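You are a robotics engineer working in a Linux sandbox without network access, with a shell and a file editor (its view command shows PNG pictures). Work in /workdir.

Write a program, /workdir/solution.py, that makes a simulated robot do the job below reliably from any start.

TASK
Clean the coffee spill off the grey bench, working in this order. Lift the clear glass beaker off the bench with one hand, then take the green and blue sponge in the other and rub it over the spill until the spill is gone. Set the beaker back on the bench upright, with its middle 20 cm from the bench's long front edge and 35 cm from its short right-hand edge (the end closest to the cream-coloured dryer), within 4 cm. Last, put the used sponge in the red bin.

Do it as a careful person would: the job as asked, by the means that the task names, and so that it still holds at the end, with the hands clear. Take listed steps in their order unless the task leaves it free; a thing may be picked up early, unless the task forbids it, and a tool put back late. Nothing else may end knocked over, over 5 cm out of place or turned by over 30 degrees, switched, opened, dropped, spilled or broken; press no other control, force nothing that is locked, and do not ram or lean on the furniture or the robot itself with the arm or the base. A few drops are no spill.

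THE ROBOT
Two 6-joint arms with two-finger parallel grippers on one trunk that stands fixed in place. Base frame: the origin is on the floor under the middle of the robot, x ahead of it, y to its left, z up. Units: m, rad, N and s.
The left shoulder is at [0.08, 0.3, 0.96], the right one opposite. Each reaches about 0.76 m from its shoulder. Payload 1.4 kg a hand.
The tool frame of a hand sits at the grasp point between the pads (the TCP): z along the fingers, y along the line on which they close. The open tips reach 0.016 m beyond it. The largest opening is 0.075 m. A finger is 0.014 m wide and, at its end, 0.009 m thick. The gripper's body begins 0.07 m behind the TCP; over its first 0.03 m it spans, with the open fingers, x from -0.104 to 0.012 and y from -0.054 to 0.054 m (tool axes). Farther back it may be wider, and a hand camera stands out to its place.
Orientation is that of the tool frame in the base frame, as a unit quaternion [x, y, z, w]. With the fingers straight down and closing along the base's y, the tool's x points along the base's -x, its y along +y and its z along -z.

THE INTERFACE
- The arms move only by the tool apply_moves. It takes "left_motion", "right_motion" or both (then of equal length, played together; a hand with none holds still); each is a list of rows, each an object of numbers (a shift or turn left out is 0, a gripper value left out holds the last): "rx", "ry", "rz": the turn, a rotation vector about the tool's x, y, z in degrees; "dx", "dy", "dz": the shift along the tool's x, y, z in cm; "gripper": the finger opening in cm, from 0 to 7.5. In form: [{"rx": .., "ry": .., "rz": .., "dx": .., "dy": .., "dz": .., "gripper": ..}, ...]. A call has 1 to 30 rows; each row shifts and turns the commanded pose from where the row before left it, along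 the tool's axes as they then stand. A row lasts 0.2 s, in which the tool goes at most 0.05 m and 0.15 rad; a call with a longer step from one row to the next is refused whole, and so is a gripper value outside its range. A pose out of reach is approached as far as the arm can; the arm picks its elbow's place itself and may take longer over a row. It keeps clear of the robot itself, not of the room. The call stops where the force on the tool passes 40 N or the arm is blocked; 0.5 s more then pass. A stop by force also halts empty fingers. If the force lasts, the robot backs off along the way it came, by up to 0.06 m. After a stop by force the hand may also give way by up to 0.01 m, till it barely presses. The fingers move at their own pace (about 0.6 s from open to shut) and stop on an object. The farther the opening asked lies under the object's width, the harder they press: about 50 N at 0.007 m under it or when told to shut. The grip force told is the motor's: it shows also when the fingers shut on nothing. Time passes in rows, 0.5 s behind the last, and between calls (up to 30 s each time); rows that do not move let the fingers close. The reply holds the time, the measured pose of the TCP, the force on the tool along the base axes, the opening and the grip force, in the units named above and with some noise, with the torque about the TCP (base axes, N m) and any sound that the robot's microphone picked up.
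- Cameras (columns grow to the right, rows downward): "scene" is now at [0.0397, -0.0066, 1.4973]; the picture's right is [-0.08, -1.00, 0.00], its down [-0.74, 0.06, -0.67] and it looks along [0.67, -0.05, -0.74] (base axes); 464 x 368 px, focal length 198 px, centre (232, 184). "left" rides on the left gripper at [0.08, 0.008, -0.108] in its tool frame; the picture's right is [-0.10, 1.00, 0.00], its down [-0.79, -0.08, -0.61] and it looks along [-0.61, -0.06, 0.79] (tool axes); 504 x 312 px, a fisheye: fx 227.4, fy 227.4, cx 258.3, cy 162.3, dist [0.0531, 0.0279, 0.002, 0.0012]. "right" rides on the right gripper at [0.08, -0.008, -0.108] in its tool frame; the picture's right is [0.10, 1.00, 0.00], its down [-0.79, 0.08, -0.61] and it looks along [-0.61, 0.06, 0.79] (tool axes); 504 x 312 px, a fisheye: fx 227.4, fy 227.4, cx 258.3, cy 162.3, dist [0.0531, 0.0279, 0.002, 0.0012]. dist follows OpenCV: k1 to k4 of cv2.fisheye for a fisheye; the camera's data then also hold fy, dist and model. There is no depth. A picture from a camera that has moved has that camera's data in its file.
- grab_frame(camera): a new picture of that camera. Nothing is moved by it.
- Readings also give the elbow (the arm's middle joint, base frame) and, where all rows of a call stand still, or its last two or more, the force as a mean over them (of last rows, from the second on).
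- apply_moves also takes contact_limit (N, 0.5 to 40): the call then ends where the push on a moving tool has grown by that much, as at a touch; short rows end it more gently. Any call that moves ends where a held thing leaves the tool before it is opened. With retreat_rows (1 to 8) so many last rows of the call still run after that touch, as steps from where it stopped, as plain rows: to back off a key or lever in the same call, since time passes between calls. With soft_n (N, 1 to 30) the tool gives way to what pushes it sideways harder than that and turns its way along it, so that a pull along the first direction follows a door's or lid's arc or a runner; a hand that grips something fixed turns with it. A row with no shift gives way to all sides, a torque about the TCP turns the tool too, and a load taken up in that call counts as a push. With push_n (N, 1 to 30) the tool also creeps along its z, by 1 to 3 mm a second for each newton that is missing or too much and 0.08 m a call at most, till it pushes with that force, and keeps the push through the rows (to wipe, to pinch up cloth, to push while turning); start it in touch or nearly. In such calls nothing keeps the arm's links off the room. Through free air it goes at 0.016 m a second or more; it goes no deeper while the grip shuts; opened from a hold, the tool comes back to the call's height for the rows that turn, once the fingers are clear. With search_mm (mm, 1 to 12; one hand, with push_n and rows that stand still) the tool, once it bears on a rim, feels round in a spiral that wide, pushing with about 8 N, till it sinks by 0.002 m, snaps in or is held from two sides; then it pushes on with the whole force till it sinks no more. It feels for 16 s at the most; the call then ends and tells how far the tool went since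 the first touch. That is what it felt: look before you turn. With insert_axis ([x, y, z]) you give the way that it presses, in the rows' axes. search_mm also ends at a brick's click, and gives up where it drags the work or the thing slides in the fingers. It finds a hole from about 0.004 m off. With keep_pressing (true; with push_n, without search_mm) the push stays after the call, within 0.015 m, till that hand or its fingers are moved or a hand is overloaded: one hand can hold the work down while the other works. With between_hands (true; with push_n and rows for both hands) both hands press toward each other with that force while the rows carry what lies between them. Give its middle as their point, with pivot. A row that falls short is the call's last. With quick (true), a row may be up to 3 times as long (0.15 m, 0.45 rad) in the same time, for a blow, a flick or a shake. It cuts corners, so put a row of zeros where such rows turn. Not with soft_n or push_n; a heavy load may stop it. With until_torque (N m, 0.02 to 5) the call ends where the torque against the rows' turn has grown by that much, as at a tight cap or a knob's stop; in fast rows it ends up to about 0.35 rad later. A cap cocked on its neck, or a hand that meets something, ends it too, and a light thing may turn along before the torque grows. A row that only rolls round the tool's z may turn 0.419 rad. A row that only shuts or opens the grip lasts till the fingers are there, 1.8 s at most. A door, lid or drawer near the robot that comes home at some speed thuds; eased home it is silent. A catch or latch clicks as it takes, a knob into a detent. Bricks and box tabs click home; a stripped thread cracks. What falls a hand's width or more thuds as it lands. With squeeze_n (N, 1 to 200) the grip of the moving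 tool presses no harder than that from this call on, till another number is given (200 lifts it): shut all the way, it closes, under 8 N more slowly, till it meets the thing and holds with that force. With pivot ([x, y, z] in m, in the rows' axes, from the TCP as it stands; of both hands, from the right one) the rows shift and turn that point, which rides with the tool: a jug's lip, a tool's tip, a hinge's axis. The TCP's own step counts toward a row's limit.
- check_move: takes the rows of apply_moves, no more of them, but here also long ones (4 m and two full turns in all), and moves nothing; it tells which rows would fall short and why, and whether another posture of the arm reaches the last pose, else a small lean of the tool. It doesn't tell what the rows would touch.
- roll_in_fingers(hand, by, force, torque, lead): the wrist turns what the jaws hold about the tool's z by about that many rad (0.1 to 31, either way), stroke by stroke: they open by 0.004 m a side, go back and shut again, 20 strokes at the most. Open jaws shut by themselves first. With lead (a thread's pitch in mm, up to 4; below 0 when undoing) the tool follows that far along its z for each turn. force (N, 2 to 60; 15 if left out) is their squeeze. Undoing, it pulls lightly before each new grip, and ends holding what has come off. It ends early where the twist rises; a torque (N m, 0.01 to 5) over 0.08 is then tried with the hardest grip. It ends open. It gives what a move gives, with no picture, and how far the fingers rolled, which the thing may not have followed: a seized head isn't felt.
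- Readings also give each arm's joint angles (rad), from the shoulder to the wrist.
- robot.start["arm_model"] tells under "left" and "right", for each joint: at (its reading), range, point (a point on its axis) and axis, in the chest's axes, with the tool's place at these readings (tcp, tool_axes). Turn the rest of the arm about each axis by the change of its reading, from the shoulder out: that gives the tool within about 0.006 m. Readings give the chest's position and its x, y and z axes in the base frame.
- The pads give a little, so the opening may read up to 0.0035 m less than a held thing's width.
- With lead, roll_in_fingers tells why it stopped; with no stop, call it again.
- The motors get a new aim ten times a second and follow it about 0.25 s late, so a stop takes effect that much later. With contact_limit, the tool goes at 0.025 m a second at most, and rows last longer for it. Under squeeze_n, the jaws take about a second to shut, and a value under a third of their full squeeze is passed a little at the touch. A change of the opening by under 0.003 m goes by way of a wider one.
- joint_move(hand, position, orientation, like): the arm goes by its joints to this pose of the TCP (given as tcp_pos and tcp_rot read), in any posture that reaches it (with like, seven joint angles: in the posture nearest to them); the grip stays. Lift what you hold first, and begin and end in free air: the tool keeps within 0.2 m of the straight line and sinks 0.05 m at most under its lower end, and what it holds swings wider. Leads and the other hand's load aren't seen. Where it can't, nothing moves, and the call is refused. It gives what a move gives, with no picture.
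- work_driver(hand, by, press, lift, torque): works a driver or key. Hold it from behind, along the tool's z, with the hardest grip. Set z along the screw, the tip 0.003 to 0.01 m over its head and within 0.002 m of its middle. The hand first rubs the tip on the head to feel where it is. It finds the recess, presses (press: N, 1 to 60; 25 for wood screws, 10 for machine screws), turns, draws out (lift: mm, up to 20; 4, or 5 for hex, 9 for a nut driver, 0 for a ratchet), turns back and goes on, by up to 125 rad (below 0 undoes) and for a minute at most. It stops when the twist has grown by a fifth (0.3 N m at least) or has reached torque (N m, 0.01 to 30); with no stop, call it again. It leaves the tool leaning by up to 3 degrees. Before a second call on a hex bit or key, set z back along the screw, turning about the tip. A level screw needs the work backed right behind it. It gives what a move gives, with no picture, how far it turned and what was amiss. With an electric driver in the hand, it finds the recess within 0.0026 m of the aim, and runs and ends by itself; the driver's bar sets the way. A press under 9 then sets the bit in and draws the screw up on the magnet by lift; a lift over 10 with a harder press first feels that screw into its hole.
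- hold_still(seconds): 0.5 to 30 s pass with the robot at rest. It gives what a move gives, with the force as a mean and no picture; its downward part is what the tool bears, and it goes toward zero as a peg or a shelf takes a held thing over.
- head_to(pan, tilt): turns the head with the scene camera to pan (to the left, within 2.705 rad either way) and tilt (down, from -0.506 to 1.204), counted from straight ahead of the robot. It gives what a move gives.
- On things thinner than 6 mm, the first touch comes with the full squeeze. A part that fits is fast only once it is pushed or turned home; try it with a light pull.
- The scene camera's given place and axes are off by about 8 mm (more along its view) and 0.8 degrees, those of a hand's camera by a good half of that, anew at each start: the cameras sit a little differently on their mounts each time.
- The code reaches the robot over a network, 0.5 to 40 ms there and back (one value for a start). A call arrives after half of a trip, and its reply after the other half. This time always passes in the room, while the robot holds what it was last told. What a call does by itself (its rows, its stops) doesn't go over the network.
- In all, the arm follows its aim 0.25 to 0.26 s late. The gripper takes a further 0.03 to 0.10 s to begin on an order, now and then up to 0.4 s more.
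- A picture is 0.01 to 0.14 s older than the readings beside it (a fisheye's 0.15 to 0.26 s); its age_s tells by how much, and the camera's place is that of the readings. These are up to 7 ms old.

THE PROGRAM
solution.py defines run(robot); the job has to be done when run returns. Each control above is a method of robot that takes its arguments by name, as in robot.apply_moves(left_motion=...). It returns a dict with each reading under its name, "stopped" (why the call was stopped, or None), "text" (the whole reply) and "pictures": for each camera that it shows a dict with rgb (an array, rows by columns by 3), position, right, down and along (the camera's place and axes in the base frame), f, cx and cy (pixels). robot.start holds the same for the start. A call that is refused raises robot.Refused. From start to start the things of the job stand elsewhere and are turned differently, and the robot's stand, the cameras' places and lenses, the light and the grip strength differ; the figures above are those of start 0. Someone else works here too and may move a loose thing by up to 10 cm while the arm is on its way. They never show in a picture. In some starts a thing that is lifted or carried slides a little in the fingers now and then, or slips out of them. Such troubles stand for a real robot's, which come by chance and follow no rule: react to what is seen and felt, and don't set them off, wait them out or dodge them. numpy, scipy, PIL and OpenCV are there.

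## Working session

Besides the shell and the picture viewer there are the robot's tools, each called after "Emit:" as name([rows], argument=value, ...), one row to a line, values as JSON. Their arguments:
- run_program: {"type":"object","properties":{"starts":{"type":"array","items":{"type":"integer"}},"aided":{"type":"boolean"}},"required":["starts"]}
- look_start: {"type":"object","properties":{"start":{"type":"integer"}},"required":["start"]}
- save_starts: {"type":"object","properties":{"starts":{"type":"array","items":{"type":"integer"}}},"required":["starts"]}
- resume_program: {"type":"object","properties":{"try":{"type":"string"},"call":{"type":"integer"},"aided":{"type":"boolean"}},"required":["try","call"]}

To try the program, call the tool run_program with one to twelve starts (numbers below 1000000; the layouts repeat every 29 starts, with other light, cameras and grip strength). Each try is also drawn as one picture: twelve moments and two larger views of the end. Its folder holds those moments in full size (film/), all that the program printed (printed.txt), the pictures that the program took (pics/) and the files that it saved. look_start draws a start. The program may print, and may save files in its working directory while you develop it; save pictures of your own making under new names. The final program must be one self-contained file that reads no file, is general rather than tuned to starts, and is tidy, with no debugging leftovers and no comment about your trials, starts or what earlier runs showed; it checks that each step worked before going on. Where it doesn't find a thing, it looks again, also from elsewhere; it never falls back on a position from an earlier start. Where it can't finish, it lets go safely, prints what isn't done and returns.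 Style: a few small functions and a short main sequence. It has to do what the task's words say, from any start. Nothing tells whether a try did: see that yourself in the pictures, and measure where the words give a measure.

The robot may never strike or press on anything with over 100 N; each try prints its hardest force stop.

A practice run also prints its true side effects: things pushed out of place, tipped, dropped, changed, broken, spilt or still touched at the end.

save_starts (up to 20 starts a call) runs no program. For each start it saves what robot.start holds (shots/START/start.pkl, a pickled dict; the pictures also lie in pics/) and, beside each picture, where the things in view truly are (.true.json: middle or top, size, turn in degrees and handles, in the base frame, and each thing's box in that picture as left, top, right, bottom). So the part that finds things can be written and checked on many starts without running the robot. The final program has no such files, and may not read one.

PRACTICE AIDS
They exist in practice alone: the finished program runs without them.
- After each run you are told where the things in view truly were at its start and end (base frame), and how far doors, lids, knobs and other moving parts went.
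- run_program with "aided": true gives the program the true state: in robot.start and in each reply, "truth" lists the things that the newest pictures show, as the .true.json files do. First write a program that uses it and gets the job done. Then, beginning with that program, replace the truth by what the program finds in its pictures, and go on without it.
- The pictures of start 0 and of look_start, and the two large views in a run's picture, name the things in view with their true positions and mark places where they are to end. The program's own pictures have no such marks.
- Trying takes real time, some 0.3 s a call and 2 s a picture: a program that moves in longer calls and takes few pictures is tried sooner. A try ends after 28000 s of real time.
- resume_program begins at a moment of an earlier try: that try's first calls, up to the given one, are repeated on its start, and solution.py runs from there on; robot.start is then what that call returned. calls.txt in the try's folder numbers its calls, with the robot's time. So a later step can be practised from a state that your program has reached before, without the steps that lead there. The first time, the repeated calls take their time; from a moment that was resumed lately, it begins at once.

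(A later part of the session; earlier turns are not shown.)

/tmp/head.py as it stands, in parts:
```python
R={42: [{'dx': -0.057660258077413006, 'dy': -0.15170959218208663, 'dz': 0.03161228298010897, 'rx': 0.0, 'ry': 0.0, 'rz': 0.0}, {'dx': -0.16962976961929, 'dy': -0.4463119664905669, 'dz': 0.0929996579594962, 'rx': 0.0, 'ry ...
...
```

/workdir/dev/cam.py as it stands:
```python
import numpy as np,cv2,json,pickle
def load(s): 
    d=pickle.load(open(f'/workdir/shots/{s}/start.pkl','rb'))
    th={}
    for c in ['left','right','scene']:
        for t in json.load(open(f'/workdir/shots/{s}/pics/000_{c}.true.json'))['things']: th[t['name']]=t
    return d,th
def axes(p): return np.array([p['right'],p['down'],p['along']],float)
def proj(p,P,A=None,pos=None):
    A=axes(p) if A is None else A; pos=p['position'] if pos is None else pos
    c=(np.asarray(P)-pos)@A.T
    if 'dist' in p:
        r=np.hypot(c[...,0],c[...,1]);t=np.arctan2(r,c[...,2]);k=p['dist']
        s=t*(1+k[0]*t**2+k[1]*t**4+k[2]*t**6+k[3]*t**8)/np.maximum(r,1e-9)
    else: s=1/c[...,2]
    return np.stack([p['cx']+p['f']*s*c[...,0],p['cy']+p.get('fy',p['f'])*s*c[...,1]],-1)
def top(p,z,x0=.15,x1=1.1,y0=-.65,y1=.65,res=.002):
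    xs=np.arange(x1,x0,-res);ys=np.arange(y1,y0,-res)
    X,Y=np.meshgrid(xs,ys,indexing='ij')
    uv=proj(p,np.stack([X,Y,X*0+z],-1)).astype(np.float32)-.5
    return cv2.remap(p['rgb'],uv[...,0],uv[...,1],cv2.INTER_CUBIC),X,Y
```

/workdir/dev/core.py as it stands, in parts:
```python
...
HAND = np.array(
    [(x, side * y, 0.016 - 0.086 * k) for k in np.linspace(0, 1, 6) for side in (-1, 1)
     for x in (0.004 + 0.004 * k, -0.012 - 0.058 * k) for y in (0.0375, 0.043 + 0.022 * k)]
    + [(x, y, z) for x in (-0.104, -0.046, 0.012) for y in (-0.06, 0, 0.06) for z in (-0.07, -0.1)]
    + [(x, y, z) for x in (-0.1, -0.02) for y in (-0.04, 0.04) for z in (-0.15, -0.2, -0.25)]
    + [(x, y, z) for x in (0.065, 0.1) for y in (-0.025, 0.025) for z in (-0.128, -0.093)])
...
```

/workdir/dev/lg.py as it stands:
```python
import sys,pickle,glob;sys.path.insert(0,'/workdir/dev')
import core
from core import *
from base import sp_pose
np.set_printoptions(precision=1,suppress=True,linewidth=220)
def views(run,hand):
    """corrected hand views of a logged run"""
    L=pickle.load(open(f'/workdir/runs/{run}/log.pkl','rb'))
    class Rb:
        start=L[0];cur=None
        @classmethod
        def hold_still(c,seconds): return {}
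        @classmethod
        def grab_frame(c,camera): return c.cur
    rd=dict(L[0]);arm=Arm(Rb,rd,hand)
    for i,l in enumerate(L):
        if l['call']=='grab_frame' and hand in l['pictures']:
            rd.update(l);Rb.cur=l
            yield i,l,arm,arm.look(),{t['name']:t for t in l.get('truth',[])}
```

```bash
cd /workdir && cat runs/014_start1/printed.txt | head -60; cat dev/t13.py; cat dev/t27.py
```

```text
  1 run>persist>survey head_to {'pan': 0, 'tilt': 0.9}
  2 t  3.5 park>rise>go l n8 tcp [0.3915 0.2963 0.9423] err [-2. -1. -8.] w 0.0751 g 0.0 F [0.5, 0.3, -0.8] 
  3 t  7.2 survey>park>go l n16 tcp [0.1996 0.5777 0.9791] err [-0. -2. -1.] w 0.0751 g 0.0 F [-0.1, -2.6, -0.2] 
  4 t  9.3 park>rise>go r n8 tcp [ 0.307  -0.2989  0.9466] err [ 0.  1. -3.] w 0.0750 g 0.1 F [-0.4, -0.3, -1.0] 
  5 t 13.1 survey>park>go r n16 tcp [ 0.1986 -0.5765  0.9807] err [-1.  3.  1.] w 0.0750 g 0.0 F [-2.0, 3.5, -1.4] 
  6 survey>search>views grab_frame {'camera': 'scene'}
        TRUE lab beaker [0.236, -0.171, 0.847] 53.0 0
        TRUE sponge [0.3, 0.201, 0.816] None None
        TRUE reject bin [0.518, 0.249, 0.825] -31.0 0
       find_spill 505 [0.3819 0.0064] [0.0796 0.097 ]
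       find_bin [ 0.5224  0.248   0.8    59.736 ]
       find_bottle [ 0.5655 -0.3065  0.8     0.    ]
  7 survey>search>views grab_frame {'camera': 'scene'}
       find_mark [ 0.3979 -0.0556  0.8   ]
  8 lift_beaker>search>views grab_frame {'camera': 'scene'}
       find_beaker [ 0.236 -0.176  0.8    0.   ]
       plan_pinch [ 0.2136 -0.1495  0.879 ] az 25 tilt 25.0 roll 0 slack 0.146
  9 t 18.7 lift_beaker>close_in>go r n21 tcp [ 0.2152 -0.3101  0.9611] err [  -9. -128.   10.] w 0.0750 g 0.1 F [-0.4, -0.4, -0.1]  right hand out of reach, approached as far as the arm can: row 14 (row 14: the arm would meet the robot's body; short by 0.027 m and 0.105 rad)
 11 lift_beaker>close_in>look grab_frame {'camera': 'right'}
       find_lean [ 2.9  0.6 -3.4]
       find_beaker [ 0.23  -0.179  0.808  0.   ]
       plan_pinch [ 0.2075 -0.1526  0.887 ] az 25 tilt 25.0 roll 0 slack 0.140
 12 t 21.3 lift_beaker>close_in>go r n14 tcp [ 0.2151 -0.3102  0.961 ] err [  18. -152.   29.] w 0.0399 g 0.0 F [2.0, 0.3, 2.1]  right hand out of reach, approached as far as the arm can: row 2 (row 2: the arm would meet the robot's body; short by 0.006 m and 0.017 rad)
 13 t 22.9 close_in>settle>go r n24 tcp [ 0.2147 -0.2999  0.9599] err [  18. -142.   28.] w 0.0399 g 0.0 F [0.6, -1.6, 1.5]  right hand out of reach, approached as far as the arm can: row 5 (row 5: the arm would meet the robot's body; short by 0.005 m and 0.0 rad)
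 14 t 24.0 close_in>settle>go r n19 tcp [ 0.2146 -0.2979  0.9602] err [  14. -112.   23.] w 0.0399 g 0.0 F [1.5, -1.4, 1.8]  right hand out of reach, approached as far as the arm can: row 3 (row 3: the arm would meet the robot's body; short by 0.004 m and 0.0 rad)
 15 t 25.1 close_in>settle>go r n15 tcp [ 0.2141 -0.2934  0.9606] err [ 10. -80.  17.] w 0.0399 g 0.1 F [1.3, -1.3, 2.1]  right hand out of reach, approached as far as the arm can: row 3 (row 3: the arm would meet the robot's body; short by 0.004 m and 0.0 rad)
 16 t 26.1 close_in>settle>go r n14 tcp [ 0.2141 -0.2934  0.9606] err [ 10. -81.  17.] w 0.0399 g 0.0 F [1.5, -1.6, 1.7]  right hand out of reach, approached as far as the arm can: row 2 (row 2: the arm would meet the robot's body; short by 0.003 m and 0.0 rad)
 18 lift_beaker>close_in>look grab_frame {'camera': 'right'}
       find_lean [ 3.1  0.3 -3.4]
       find_beaker [ 0.232 -0.177  0.808  0.   ]
 19 t 28.8 take>settle>go r n24 tcp [ 0.214  -0.2934  0.9605] err [   5. -143.   73.] w 0.0399 g 0.0 F [1.2, -1.9, 1.8]  right hand out of reach, approached as far as the arm can: row 3 (row 3: the arm would meet the robot's body; short by 0.003 m and 0.0 rad)
 20 t 30.0 take>settle>go r n20 tcp [ 0.214  -0.2933  0.9604] err [   4. -114.   59.] w 0.0399 g 0.1 F [1.3, -1.2, 0.7]  right hand out of reach, approached as far as the arm can: row 3 (row 3: the arm would meet the robot's body; short by 0.004 m and 0.0 rad)
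 21 t 31.1 take>settle>go r n16 tcp [ 0.214  -0.2933  0.9604] err [  3. -86.  44.] w 0.0399 g 0.0 F [1.3, -0.7, 1.7]  right hand out of reach, approached as far as the arm can: row 3 (row 3: the arm would meet the robot's body; short by 0.003 m and 0.0 rad)
 22 t 32.0 take>settle>go r n16 tcp [ 0.2139 -0.2933  0.9603] err [  3. -86.  44.] w 0.0399 g 0.1 F [1.4, -1.2, 1.9]  right hand out of reach, approached as far as the arm can: row 2 (row 2: the arm would meet the robot's body; short by 0.003 m and 0.0 rad)
 23 t 34.8 lift_beaker>take>set_jaws r n3 tcp [ 0.2132 -0.2937  0.96  ] err [-1. -0. -0.] w 0.0006 g 0.0 F [1.5, -0.1, 2.0] 
wipe: the right fingers closed on nothing
 25 t 37.4 back_off>release>set_jaws l n3 tcp [0.1997 0.5788 0.9795] err [-0. -1. -0.] w 0.0751 g 0.0 F [-1.2, -2.6, -0.7] 
 26 t 38.8 back_off>park>go l n4 tcp [0.1997 0.5788 0.9799] err [-0. -1. -0.] w 0.0751 g 0.0 F [-0.7, -1.5, -0.6] 
 27 persist>back_off>renew_aim joint_move {'hand': 'left', 'position': [np.float64(0.2), np.float64(0.58), np.float64(0.98)], 'orientation': [np.float64(-0.5212936319938876), np.float64(0.8433361502907103), np.float64(0.06862960862840017), np.float64(0.11102731049151156)], 'like': [-1.105, 0.077, 0.0, 1.735, 1.07, 1.573, 0.0]}
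 28 t 40.8 back_off>release>set_jaws r n3 tcp [ 0.2131 -0.2936  0.9599] err [-1. -0. -0.] w 0.0406 g 0.1 F [1.2, 0.0, 0.9] 
 29 t 44.1 back_off>park>go r n14 tcp [ 0.1987 -0.5795  0.9798] err [-1.  0. -0.] w 0.0751 g 0.1 F [-1.1, 3.2, -2.0] 
 30 persist>back_off>renew_aim joint_move {'hand': 'right', 'position': [np.float64(0.2), np.float64(-0.58), np.float64(0.98)], 'orientation': [np.float64(0.4923646148876895), np.float64(0.8600356876444885), np.float64(-0.0886937819147972), np.float64(0.10024527437250834)], 'like': [-1.08, 0.061, 0.0, 1.752, 1.051, 1.611, -0.058]}
 31 lift_beaker>search>views grab_frame {'camera': 'scene'}
       find_beaker [ 0.236 -0.176  0.8    0.   ]
       plan_pinch [ 0.2094 -0.1507  0.879 ] az 26 tilt 25.0 roll 0 slack 0.146
 32 t 48.8 lift_beaker>close_in>go r n21 tcp [ 0.216  -0.306   0.9635] err [  -4. -123.   12.] w 0.0751 g 0.0 F [1.4, -1.5, 1.0]  right hand out of reach, approached as far as the arm can: row 14 (row 14: the arm would meet the robot's body; short by 0.026 m and 0.105 rad)
 34 lift_beaker>close_in>look grab_frame {'camera': 'right'}
       find_lean [ 3.1  0.6 -3.4]
       find_beaker [ 0.231 -0.178  0.808  0.   ]
       plan_pinch [ 0.2084 -0.1516  0.887 ] az 26 tilt 25.0 roll 0 slack 0.141
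 35 t 51.9 lift_beaker>close_in>go r n13 tcp [ 0.2159 -0.306   0.9634] err [  18. -149.   31.] w 0.0515 g 0.1 F [1.7, -0.4, 2.1]  right hand out of reach, approached as far as the arm can: row 2 (row 2: the arm would meet the robot's body; short by 0.006 m and 0.017 rad)
 36 t 53.0 close_in>settle>go r n23 tcp [ 0.2158 -0.3056  0.9633] err [  18. -149.   31.] w 0.0394 g 0.1 F [2.3, -0.6, 2.0]  right hand out of reach, approached as far as the arm can: row 3 (row 3: the arm would meet the robot's body; short by 0.004 m and 0.0 rad)
 37 t 54.2 close_in>settle>go r n19 tcp [ 0.2158 -0.3056  0.9632] err [  15. -119.   25.] w 0.0394 g 0.0 F [1.0, 0.0, 1.1]  right hand out of reach, approached as far as the arm can: row 3 (row 3: the arm would meet the robot's body; short by 0.004 m and 0.0 rad)
 38 t 55.1 close_in>settle>go r n15 tcp [ 0.2158 -0.3056  0.9632] err [ 11. -89.  19.] w 0.0394 g 0.1 F [2.2, -0.9, 0.5]  right hand out of reach, approached as far as the arm can: row 2 (row 2: the arm would meet the robot's body; short by 0.004 m and 0.0 rad)
 39 t 56.0 close_in>settle>go r n15 tcp [ 0.2157 -0.3056  0.9631] err [ 11. -89.  19.] w 0.0394 g 0.0 F [0.8, 0.0, 2.0]  right hand out of reach, approached as far as the arm can: row 2 (row 2: the arm would meet the robot's body; short by 0.003 m and 0.0 rad)
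 41 lift_beaker>close_in>look grab_frame {'camera': 'right'}
       find_lean [ 3.1  0.3 -3.4]
       find_beaker [ 0.231 -0.178  0.808  0.   ]
 42 t 59.1 take>settle>go r n26 tcp [ 0.2156 -0.3056  0.963 ] err [   7. -154.   76.] w 0.0394 g 0.1 F [1.8, -0.3, 1.2]  right hand out of reach, approached as far as the arm can: row 4 (row 4: the arm would meet the robot's body; short by 0.004 m and 0.0 rad)
 43 t 60.2 take>settle>go r n21 tcp [ 0.2156 -0.3056  0.963 ] err [   6. -123.   61.] w 0.0394 g 0.0 F [1.2, -1.7, 0.9]  right hand out of reach, approached as far as the arm can: row 3 (row 3: the arm would meet the robot's body; short by 0.004 m and 0.0 rad)
import sys,os,time;sys.path.insert(0,'dev')
from cam import load
from core import *
from base import sp_pose
np.set_printoptions(precision=3,suppress=True,linewidth=200)
def eul(R):
    e=Rotation.from_matrix(R).as_euler('ZYZ',degrees=True);return e[0],180-e[1],e[2]
for s in list(range(15))+[44]+list(range(16,29)):
    d,th=load(s)
    class Rb: start=d
    t0=time.time();j=Job(Rb);v=View(d['pictures']['scene']);spill=find_spill(v);mark=middle(spill)-[0,.06,0]
    b=np.array([*th['lab beaker']['centre'][:2],.8,0]);c,az=sp_pose(th['sponge']);sp=np.array([*c[:2],.8,az]);bn=np.array([*th['reject bin']['centre'][:2],.8,th['reject bin']['yaw']+90])
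    bo=np.array([*(mark[:2]+[.17,-.27]),.8,0])
    ob=[(bn,BIN),(bo,BOTTLE)]
    for a in(j.left,j.right):
        p=np.array([.2,np.sign(a.reach.foot[1])*.58,.98]);a.aim_axes=orient(a.reach.azimuth(p),15)
    o=f'{s:2d} {mark[:2].round(2)} '
    vw,h,p,R,t,_=plan_pinch(j.right,b,mark,ob);o+='pinch r %.2f sw %4.0f t %.1f side %2d sl %3.0f cl %3.0f'%(apart(b,j.right.reach.foot),eul(R)[0]-j.right.reach.azimuth(b),t,np.sign((p-b[:3])@R[:,1]),1000*j.right.reach.slack(p+LIFT*UP,R),1000*clearance(p[None],R[None],ob)[0])
    vw,h,p,R,t,_=plan_sponge_grip(j.left,sp,spill,ob);o+=' | sponge r %.2f sw %4.0f t %.1f sl %3.0f cl %3.0f'%(apart(sp,j.left.reach.foot),eul(R)[0]-j.left.reach.azimuth(sp),t,1000*j.left.reach.slack(vw+.03*UP,R),1000*clearance(p[None],R[None],ob)[0])
    hold=j.left.hold=Hold(t,p,R,(sp[:3]+UP*.016-p)@R,.8);j.left.aim_axes=orient(20,t);t1=time.time()
    vw,h,p,R,_,_=plan_drop(j.left,bn,[(np.r_[mark,0],BEAKER)]);e=eul(R);cen=p+R@hold.offset;SA=turn(bn[3]).T@R@orient(0,t).T;loc=(cen-bn[:3])@turn(bn[3])
    m=BIN[:2]/2-.003-(abs(SA)@(SPONGE/2-.006)+.006)[:2]-abs(loc[:2])
    o+=' | drop r %.2f sw %4.0f t %2.0f roll %3.0f z %.3f m %s sl %3.0f cl %3.0f %.1fs'%(apart(bn,j.left.reach.foot),e[0]-j.left.reach.azimuth(bn),e[1],e[2],cen[2],(m*1000).round(),1000*j.left.reach.slack(h,R),1000*clearance(p[None],R[None],ob)[0],time.time()-t1)
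    print(o)
from lg import *
from cam import load
np.set_printoptions(precision=3)
d,th=load(0);r=Reach(d['arm_model']['left'],np.array(d['chest position']));print(r.foot,r.shoulder,r.links,r.wrist)
R=np.arange(.5,.8,.001)
for z in (.827,.81):
  for t in (30,35,40,45,50,55):
    P=level(r.foot,z)+R[:,None]*heading(-35.);q,s=r.joints(P,orient(-35,t)[None].repeat(len(R),0))
    print(z,t,[float(R[q[:,2]>e].max().round(3)) for e in (.2,.45,.55,.65,.75)],'clear %.3f'%clearance(P[:1],orient(-35,t)[None],[])[0])
for s in list(range(15))+[44]+list(range(16,29)):
    d,th=load(s)
    if 'pass bin' in th:g=np.array(th['pass bin']['centre'][:2])-[.16,.617]
    elif 'alcohol spray bottle' in th:g=np.array(th['alcohol spray bottle']['centre'][:2])-[.17,-.27]
    else: print(s);continue
    print(s,g,'r %.3f'%apart(g+[0,.06],r.foot),end=' | ')
print()
for f in sorted(glob.glob('/workdir/runs/01[034]*/log.pkl')):
    L=pickle.load(open(f,'rb'));o=f[14:-8]
    for st in ('rub','bin_sponge'):
        e=[l['left_joint angles'][3] for l in L if st in l.get('where',[])]
        o+=' %s %.2f'%(st,min(e,default=9))
    print(o,'right %.2f'%min(l['right_joint angles'][3] for l in L))
```

```bash
cd /workdir/dev && cat lg.py && cat > t28.py <<'E'
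from lg import *
L=pickle.load(open('/workdir/runs/014_start1/log.pkl','rb'))
for i in (9,12,13,16,22,32,39):
    l=L[i];p=np.array(l['right_tcp_pos']);R=Rotation.from_quat(l['right_tcp_rot']).as_matrix();e=Rotation.from_matrix(R).as_euler('ZYZ',degrees=True)
    H=p+HAND@R.T;d=np.hypot(*(H[:,:2]-[.06,-.3]).T);k=d.argmin()
    print(i,p,e,'cam',p+R@[.08,-.008,-.108],'nearest',H[k],d[k],l['right_joint angles'])
print(L[0]['arm_model']['right'])
L=pickle.load(open('/workdir/runs/013_start1/log.pkl','rb'))
for i,l in enumerate(L[:25]):
    p=np.array(l['right_tcp_pos']);R=Rotation.from_quat(l['right_tcp_rot']).as_matrix();e=Rotation.from_matrix(R).as_euler('ZYZ',degrees=True)
    H=p+HAND@R.T;d=np.hypot(*(H[:,:2]-[.06,-.3]).T);k=d.argmin()
    print(i,p,e,'cam',p+R@[.08,-.008,-.108],'nearest',H[k],d[k])
E
python3 t28.py; cd ..; python3 dev/t13.py
```

```text
import sys,pickle,glob;sys.path.insert(0,'/workdir/dev')
import core
from core import *
from base import sp_pose
np.set_printoptions(precision=1,suppress=True,linewidth=220)
def views(run,hand):
    """corrected hand views of a logged run"""
    L=pickle.load(open(f'/workdir/runs/{run}/log.pkl','rb'))
    class Rb:
        start=L[0];cur=None
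        @classmethod
        def hold_still(c,seconds): return {}
        @classmethod
        def grab_frame(c,camera): return c.cur
    rd=dict(L[0]);arm=Arm(Rb,rd,hand)
    for i,l in enumerate(L):
        if l['call']=='grab_frame' and hand in l['pictures']:
            rd.update(l);Rb.cur=l
            yield i,l,arm,arm.look(),{t['name']:t for t in l.get('truth',[])}
9 [ 0.2 -0.3  1. ] [  1.6 158.1   5.1] cam [ 0.1 -0.3  1. ] nearest [ 0.1 -0.3  1. ] 0.025589420962022488 [-0.106, -0.665, 0.0, 2.346, 1.08, 1.522, -0.037]
12 [ 0.2 -0.3  1. ] [  1.2 158.1   4.8] cam [ 0.1 -0.3  1. ] nearest [ 0.1 -0.3  1. ] 0.025852518958699517 [-0.108, -0.665, 0.0, 2.347, 1.08, 1.522, -0.037]
13 [ 0.2 -0.3  1. ] [  2.5 158.2   5.9] cam [ 0.1 -0.3  1. ] nearest [ 0.1 -0.3  1. ] 0.02456035408441961 [-0.037, -0.668, 0.0, 2.351, 1.079, 1.543, 0.028]
16 [ 0.2 -0.3  1. ] [  2.2 157.9   5.6] cam [ 0.1 -0.3  1. ] nearest [ 0.1 -0.3  1. ] 0.01857447348861209 [0.01, -0.679, 0.0, 2.354, 1.08, 1.56, 0.072]
22 [ 0.2 -0.3  1. ] [  1.9 157.9   5.3] cam [ 0.1 -0.3  1. ] nearest [ 0.1 -0.3  1. ] 0.018205947588110605 [0.01, -0.679, 0.0, 2.354, 1.08, 1.56, 0.072]
32 [ 0.2 -0.3  1. ] [ -1.  156.9  -2.5] cam [ 0.1 -0.3  1. ] nearest [ 0.1 -0.3  1. ] 0.021609867971679818 [-0.026, -0.686, 0.0, 2.347, 1.075, 1.567, -0.052]
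39 [ 0.2 -0.3  1. ] [ -1.3 157.   -2.7] cam [ 0.1 -0.3  1. ] nearest [ 0.1 -0.3  1. ] 0.022240065130097096 [-0.021, -0.686, 0.0, 2.349, 1.077, 1.573, -0.045]
{'at': [0.00454, 0.13753, 0.0, 2.06438, 0.93462, 1.5769, -0.00593], 'range': [[-2.58309, 3.01942], [-1.53589, 2.05949], [0.0, 0.0], [0.03491, 3.05433], [-1.53589, 1.53589], [0.03491, 3.10669], [-2.05949, 2.05949]], 'point': [[0.06, -0.3, -0.0409], [0.08, -0.2999, 0.0], [0.08, -0.2999, 0.0], [0.1162, -0.2997, 0.2615], [0.3494, -0.2987, 0.1654], [0.3893, -0.2985, 0.0916], [0.35, -0.2989, 0.0561]], 'axis': [[0.0, 0.0, 1.0], [-0.0046, 1.0, 0.0], [0.0, 0.0, 0.0], [-0.0046, 1.0, 0.0], [-0.0046, 1.0, 0.0], [-1.0, -0.0046, -0.0051], [0.0051, -0.006, -1.0]], 'slides': [False, False, False, False, False, False, False], 'tcp': [0.3066, -0.3001, -0.0751], 'tool_axes': [[-0.9999, -0.0105, -0.0051], [-0.0105, 0.9999, -0.0061], [0.0051, -0.006, -1.0]]}
0 [ 0.3 -0.3  0.9] [-44.7 179.5 -45.3] cam [ 0.2 -0.3  1. ] nearest [ 0.2 -0.3  1. ] 0.14775791030356428
1 [ 0.3 -0.3  0.9] [-63.1 179.5 -63.7] cam [ 0.2 -0.3  1. ] nearest [ 0.2 -0.3  1. ] 0.14816650317933727
2 [ 0.3 -0.3  0.9] [-63.1 179.5 -63.7] cam [ 0.2 -0.3  1. ] nearest [ 0.2 -0.3  1. ] 0.14816650317933727
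3 [ 0.3 -0.3  0.9] [-63.1 179.5 -63.7] cam [ 0.2 -0.3  1. ] nearest [ 0.2 -0.3  1. ] 0.14816650317933727
4 [ 0.3 -0.3  0.9] [-134.7  179.5 -135.3] cam [ 0.2 -0.3  1.1] nearest [ 0.2 -0.3  1. ] 0.1477527260502099
5 [ 0.2 -0.6  1. ] [-65.7 165.3  -2.7] cam [ 0.1 -0.5  1.1] nearest [ 0.2 -0.4  1.1] 0.18125407141806177
6 [ 0.2 -0.6  1. ] [-65.7 165.3  -2.7] cam [ 0.1 -0.5  1.1] nearest [ 0.2 -0.4  1.1] 0.18125407141806177
7 [ 0.2 -0.6  1. ] [-65.7 165.3  -2.7] cam [ 0.1 -0.5  1.1] nearest [ 0.2 -0.4  1.1] 0.18125407141806177
8 [ 0.2 -0.2  0.9] [ 25.6 155.7   0.3] cam [ 0.1 -0.2  1. ] nearest [ 0.1 -0.3  1. ] 0.052752597881958616
9 [ 0.2 -0.2  0.9] [ 25.6 155.7   0.3] cam [ 0.1 -0.2  1. ] nearest [ 0.1 -0.3  1. ] 0.05281349896066918
10 [ 0.2 -0.2  0.9] [ 25.6 155.7   0.3] cam [ 0.1 -0.2  1. ] nearest [ 0.1 -0.3  1. ] 0.05281349896066918
11 [ 0.2 -0.1  0.9] [ 25.3 153.6  -4.7] cam [ 0.1 -0.2  1. ] nearest [ 0.1 -0.2  1. ] 0.06571656610428352
12 [ 0.2 -0.1  0.9] [ 25.3 153.6  -4.7] cam [ 0.1 -0.2  1. ] nearest [ 0.1 -0.2  1. ] 0.06571947657382564
13 [ 0.2 -0.1  0.9] [ 25.3 153.6  -4.7] cam [ 0.1 -0.2  1. ] nearest [ 0.1 -0.2  1. ] 0.06571947657382564
14 [ 0.2 -0.1  0.9] [ 25.2 153.3  -4.7] cam [ 0.1 -0.2  0.9] nearest [ 0.1 -0.2  1. ] 0.0789131326828212
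15 [ 0.2 -0.1  0.9] [ 25.4 153.2  -4.5] cam [ 0.1 -0.2  0.9] nearest [ 0.1 -0.2  1. ] 0.07873668145077674
16 [ 0.2 -0.1  0.9] [ 24.3 154.2  -5.8] cam [ 0.1 -0.2  1. ] nearest [ 0.1 -0.2  1. ] 0.07531971525192642
17 [ 0.3 -0.2  0.9] [  2.5 155.   -8.9] cam [ 0.2 -0.3  1. ] nearest [ 0.2 -0.3  1. ] 0.11227184723693238
18 [ 0.3 -0.2  0.9] [  2.5 155.   -8.9] cam [ 0.2 -0.3  1. ] nearest [ 0.2 -0.3  1. ] 0.11227184723693238
19 [ 0.3 -0.2  0.9] [  2.5 155.   -8.9] cam [ 0.2 -0.3  1. ] nearest [ 0.2 -0.3  1. ] 0.11246899169586083
20 [ 0.3 -0.2  0.9] [  2.5 154.9  -8.9] cam [ 0.2 -0.3  1. ] nearest [ 0.2 -0.3  1. ] 0.11242052012175406
21 [ 0.3 -0.2  0.9] [  2.5 154.9  -8.9] cam [ 0.2 -0.3  1. ] nearest [ 0.2 -0.3  1. ] 0.11242052012175406
22 [ 0.3 -0.2  0.9] [  2.5 154.9  -8.9] cam [ 0.2 -0.3  1. ] nearest [ 0.2 -0.3  1. ] 0.11251909762678795
23 [ 0.3 -0.2  0.9] [  2.5 154.9  -8.9] cam [ 0.2 -0.3  1. ] nearest [ 0.2 -0.3  1. ] 0.11261767764009145
24 [ 0.3 -0.2  0.9] [  2.5 154.9  -8.9] cam [ 0.2 -0.3  1. ] nearest [ 0.2 -0.3  1. ] 0.11261767764009145
 0 [ 0.58 -0.1 ] pinch r 0.36 sw  -10 t 30.0 side  1 sl 138 cl  63 | sponge r 0.39 sw   41 t 34.5 sl 137 cl  12 | drop r 0.65 sw    0 t 45 roll   0 z 0.870 m [20. 15.] sl  29 cl  13 0.7s
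 1 [ 0.38 -0.05] pinch r 0.22 sw  -10 t 25.0 side  1 sl 106 cl  63 | sponge r 0.26 sw   96 t 30.0 sl  15 cl  11 | drop r 0.46 sw   60 t 30 roll  -8 z 0.870 m [21. 16.] sl  85 cl  12 0.6s
 2 [ 0.5  -0.03] pinch r 0.35 sw  -10 t 25.0 side  1 sl 122 cl  63 | sponge r 0.37 sw  -11 t 30.0 sl 152 cl  11 | drop r 0.58 sw   22 t 25 roll -68 z 0.880 m [18. 15.] sl  27 cl  12 0.5s
 3 [ 0.58 -0.01] pinch r 0.42 sw  -10 t 37.5 side  1 sl 163 cl  64 | sponge r 0.40 sw  -44 t 30.0 sl 119 cl  11 | drop r 0.59 sw   -0 t 35 roll   0 z 0.870 m [21. 16.] sl  36 cl  14 0.5s
 4 [ 0.58 -0.19] pinch r 0.49 sw  -10 t 25.0 side  1 sl  52 cl  63 | sponge r 0.42 sw  -69 t 45.0 sl  76 cl  13 | drop r 0.68 sw    0 t 50 roll  -0 z 0.870 m [20. 15.] sl  30 cl  14 0.5s
 5 [ 0.54 -0.15] pinch r 0.36 sw  -10 t 25.0 side  1 sl 121 cl  63 | sponge r 0.48 sw  -21 t 33.0 sl 117 cl  11 | drop r 0.65 sw  -38 t 55 roll  37 z 0.890 m [18. 15.] sl  41 cl  11 0.5s
 6 [ 0.43 -0.11] pinch r 0.30 sw  -10 t 25.0 side  1 sl 121 cl  63 | sponge r 0.35 sw   50 t 30.0 sl 112 cl  11 | drop r 0.62 sw    0 t 45 roll  -0 z 0.870 m [21. 17.] sl  46 cl  13 0.5s
 7 [ 0.54 -0.15] pinch r 0.38 sw  -10 t 25.0 side  1 sl 119 cl  63 | sponge r 0.38 sw   97 t 34.5 sl  13 cl  12 | drop r 0.66 sw  -38 t 60 roll  38 z 0.895 m [17. 15.] sl  43 cl  14 0.5s
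 8 [ 0.52 -0.05] pinch r 0.38 sw  -10 t 25.0 side  1 sl 120 cl  63 | sponge r 0.39 sw    8 t 30.0 sl 152 cl  11 | drop r 0.64 sw  -30 t 45 roll  60 z 0.895 m [21. 16.] sl  36 cl  15 0.5s
 9 [ 0.46 -0.01] pinch r 0.55 sw  -10 t 27.5 side  1 sl   7 cl  61 | sponge r 0.37 sw   64 t 30.0 sl  89 cl  11 | drop r 0.62 sw  -45 t 55 roll  30 z 0.890 m [18. 15.] sl  41 cl  15 0.5s
10 [ 0.58 -0.09] pinch r 0.36 sw  -10 t 30.0 side  1 sl 138 cl  63 | sponge r 0.51 sw   47 t 33.0 sl  56 cl  11 | drop r 0.69 sw    7 t 60 roll  -0 z 0.875 m [21. 15.] sl  40 cl  14 0.6s
11 [ 0.55 -0.11] pinch r 0.35 sw  -10 t 25.0 side  1 sl 122 cl  63 | sponge r 0.49 sw    2 t 31.5 sl 116 cl  11 | drop r 0.73 sw   30 t 70 roll -67 z 0.905 m [19. 20.] sl  33 cl  14 0.6s
12 [ 0.58 -0.12] pinch r 0.35 sw  -10 t 30.0 side  1 sl 138 cl  63 | sponge r 0.48 sw  -53 t 36.0 sl  87 cl  12 | drop r 0.71 sw  -22 t 65 roll  53 z 0.900 m [18. 17.] sl  48 cl  13 0.5s
13 [0.49 0.01] pinch r 0.41 sw  -10 t 25.0 side  1 sl 115 cl  63 | sponge r 0.35 sw   18 t 30.0 sl 148 cl  11 | drop r 0.63 sw   45 t 60 roll  -7 z 0.880 m [21. 16.] sl  34 cl  16 0.5s
14 [ 0.47 -0.03] pinch r 0.40 sw  -10 t 25.0 side  1 sl 118 cl  63 | sponge r 0.42 sw    6 t 30.0 sl 149 cl  11 | drop r 0.58 sw   52 t 45 roll -30 z 0.885 m [20. 15.] sl  40 cl  13 0.5s
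44 [ 0.47 -0.04] pinch r 0.32 sw  -10 t 25.0 side  1 sl 122 cl  63 | sponge r 0.34 sw   33 t 30.0 sl 136 cl  11 | drop r 0.57 sw  -45 t 40 roll   0 z 0.870 m [20. 15.] sl  36 cl  13 0.5s
16 [ 0.59 -0.2 ] pinch r 0.37 sw  -10 t 25.0 side  1 sl 120 cl  63 | sponge r 0.43 sw   28 t 45.0 sl 162 cl  13 | drop r 0.59 sw    8 t 35 roll   0 z 0.860 m [20. 16.] sl  50 cl  12 0.5s
17 [0.57 0.01] pinch r 0.49 sw  -10 t 37.5 side  1 sl 107 cl  64 | sponge r 0.38 sw  -46 t 30.0 sl 118 cl  11 | drop r 0.74 sw   23 t 75 roll -68 z 0.905 m [18. 20.] sl  41 cl  13 0.5s
18 [ 0.59 -0.09] pinch r 0.50 sw  -10 t 32.5 side  1 sl  79 cl  63 | sponge r 0.45 sw  -51 t 36.0 sl 113 cl  12 | drop r 0.66 sw   15 t 50 roll   0 z 0.870 m [20. 16.] sl  29 cl  11 0.4s
19 [ 0.57 -0.1 ] pinch r 0.58 sw  -30 t 35.0 side -1 sl  29 cl  31 | sponge r 0.37 sw   11 t 34.5 sl 169 cl  12 | drop r 0.62 sw  -45 t 50 roll  45 z 0.890 m [21. 15.] sl  43 cl  12 0.5s
20 [ 0.58 -0.09] pinch r 0.42 sw  -10 t 30.0 side  1 sl 134 cl  63 | sponge r 0.39 sw   51 t 34.5 sl 117 cl  12 | drop r 0.62 sw  -38 t 45 roll  60 z 0.890 m [20. 15.] sl  47 cl  12 0.5s
21 [ 0.44 -0.04] pinch r 0.31 sw  -10 t 25.0 side  1 sl 122 cl  63 | sponge r 0.30 sw  -47 t 30.0 sl 115 cl  11 | drop r 0.60 sw  -30 t 35 roll  53 z 0.885 m [20. 14.] sl  37 cl  12 0.5s
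22 [ 0.53 -0.14] pinch r 0.35 sw  -10 t 25.0 side  1 sl 122 cl  63 | sponge r 0.50 sw  -58 t 31.5 sl  48 cl  11 | drop r 0.63 sw   23 t 40 roll -60 z 0.890 m [20. 15.] sl  33 cl  14 0.5s
23 [ 0.47 -0.1 ] pinch r 0.43 sw    0 t 25.0 side  1 sl 114 cl  41 | sponge r 0.33 sw  -68 t 30.0 sl  83 cl  11 | drop r 0.50 sw  -60 t 30 roll  -7 z 0.870 m [22. 16.] sl  38 cl  12 0.5s
24 [0.54 0.06] pinch r 0.35 sw  -10 t 37.5 side  1 sl 164 cl  64 | sponge r 0.35 sw   41 t 30.0 sl 126 cl  11 | drop r 0.56 sw  -30 t 30 roll   0 z 0.870 m [21. 15.] sl  33 cl  15 0.6s
25 [ 0.59 -0.  ] pinch r 0.37 sw  -10 t 40.0 side  1 sl 174 cl  64 | sponge r 0.37 sw  -56 t 30.0 sl 102 cl  11 | drop r 0.54 sw   -0 t 30 roll   7 z 0.870 m [21. 15.] sl  65 cl  12 0.7s
26 [ 0.53 -0.04] pinch r 0.34 sw  -10 t 27.5 side  1 sl 130 cl  63 | sponge r 0.43 sw    9 t 30.0 sl 147 cl  11 | drop r 0.69 sw  -30 t 65 roll   8 z 0.880 m [21. 16.] sl  33 cl  15 0.5s
27 [ 0.42 -0.06] pinch r 0.35 sw  -10 t 25.0 side  1 sl 122 cl  63 | sponge r 0.38 sw   86 t 30.0 sl  46 cl  11 | drop r 0.53 sw  -15 t 30 roll   8 z 0.870 m [22. 16.] sl  65 cl  12 0.4s
28 [0.43 0.01] pinch r 0.33 sw  -10 t 25.0 side  1 sl 122 cl  63 | sponge r 0.43 sw   38 t 30.0 sl 122 cl  11 | drop r 0.45 sw  -15 t 30 roll   0 z 0.870 m [21. 15.] sl 145 cl  15 0.5s
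```

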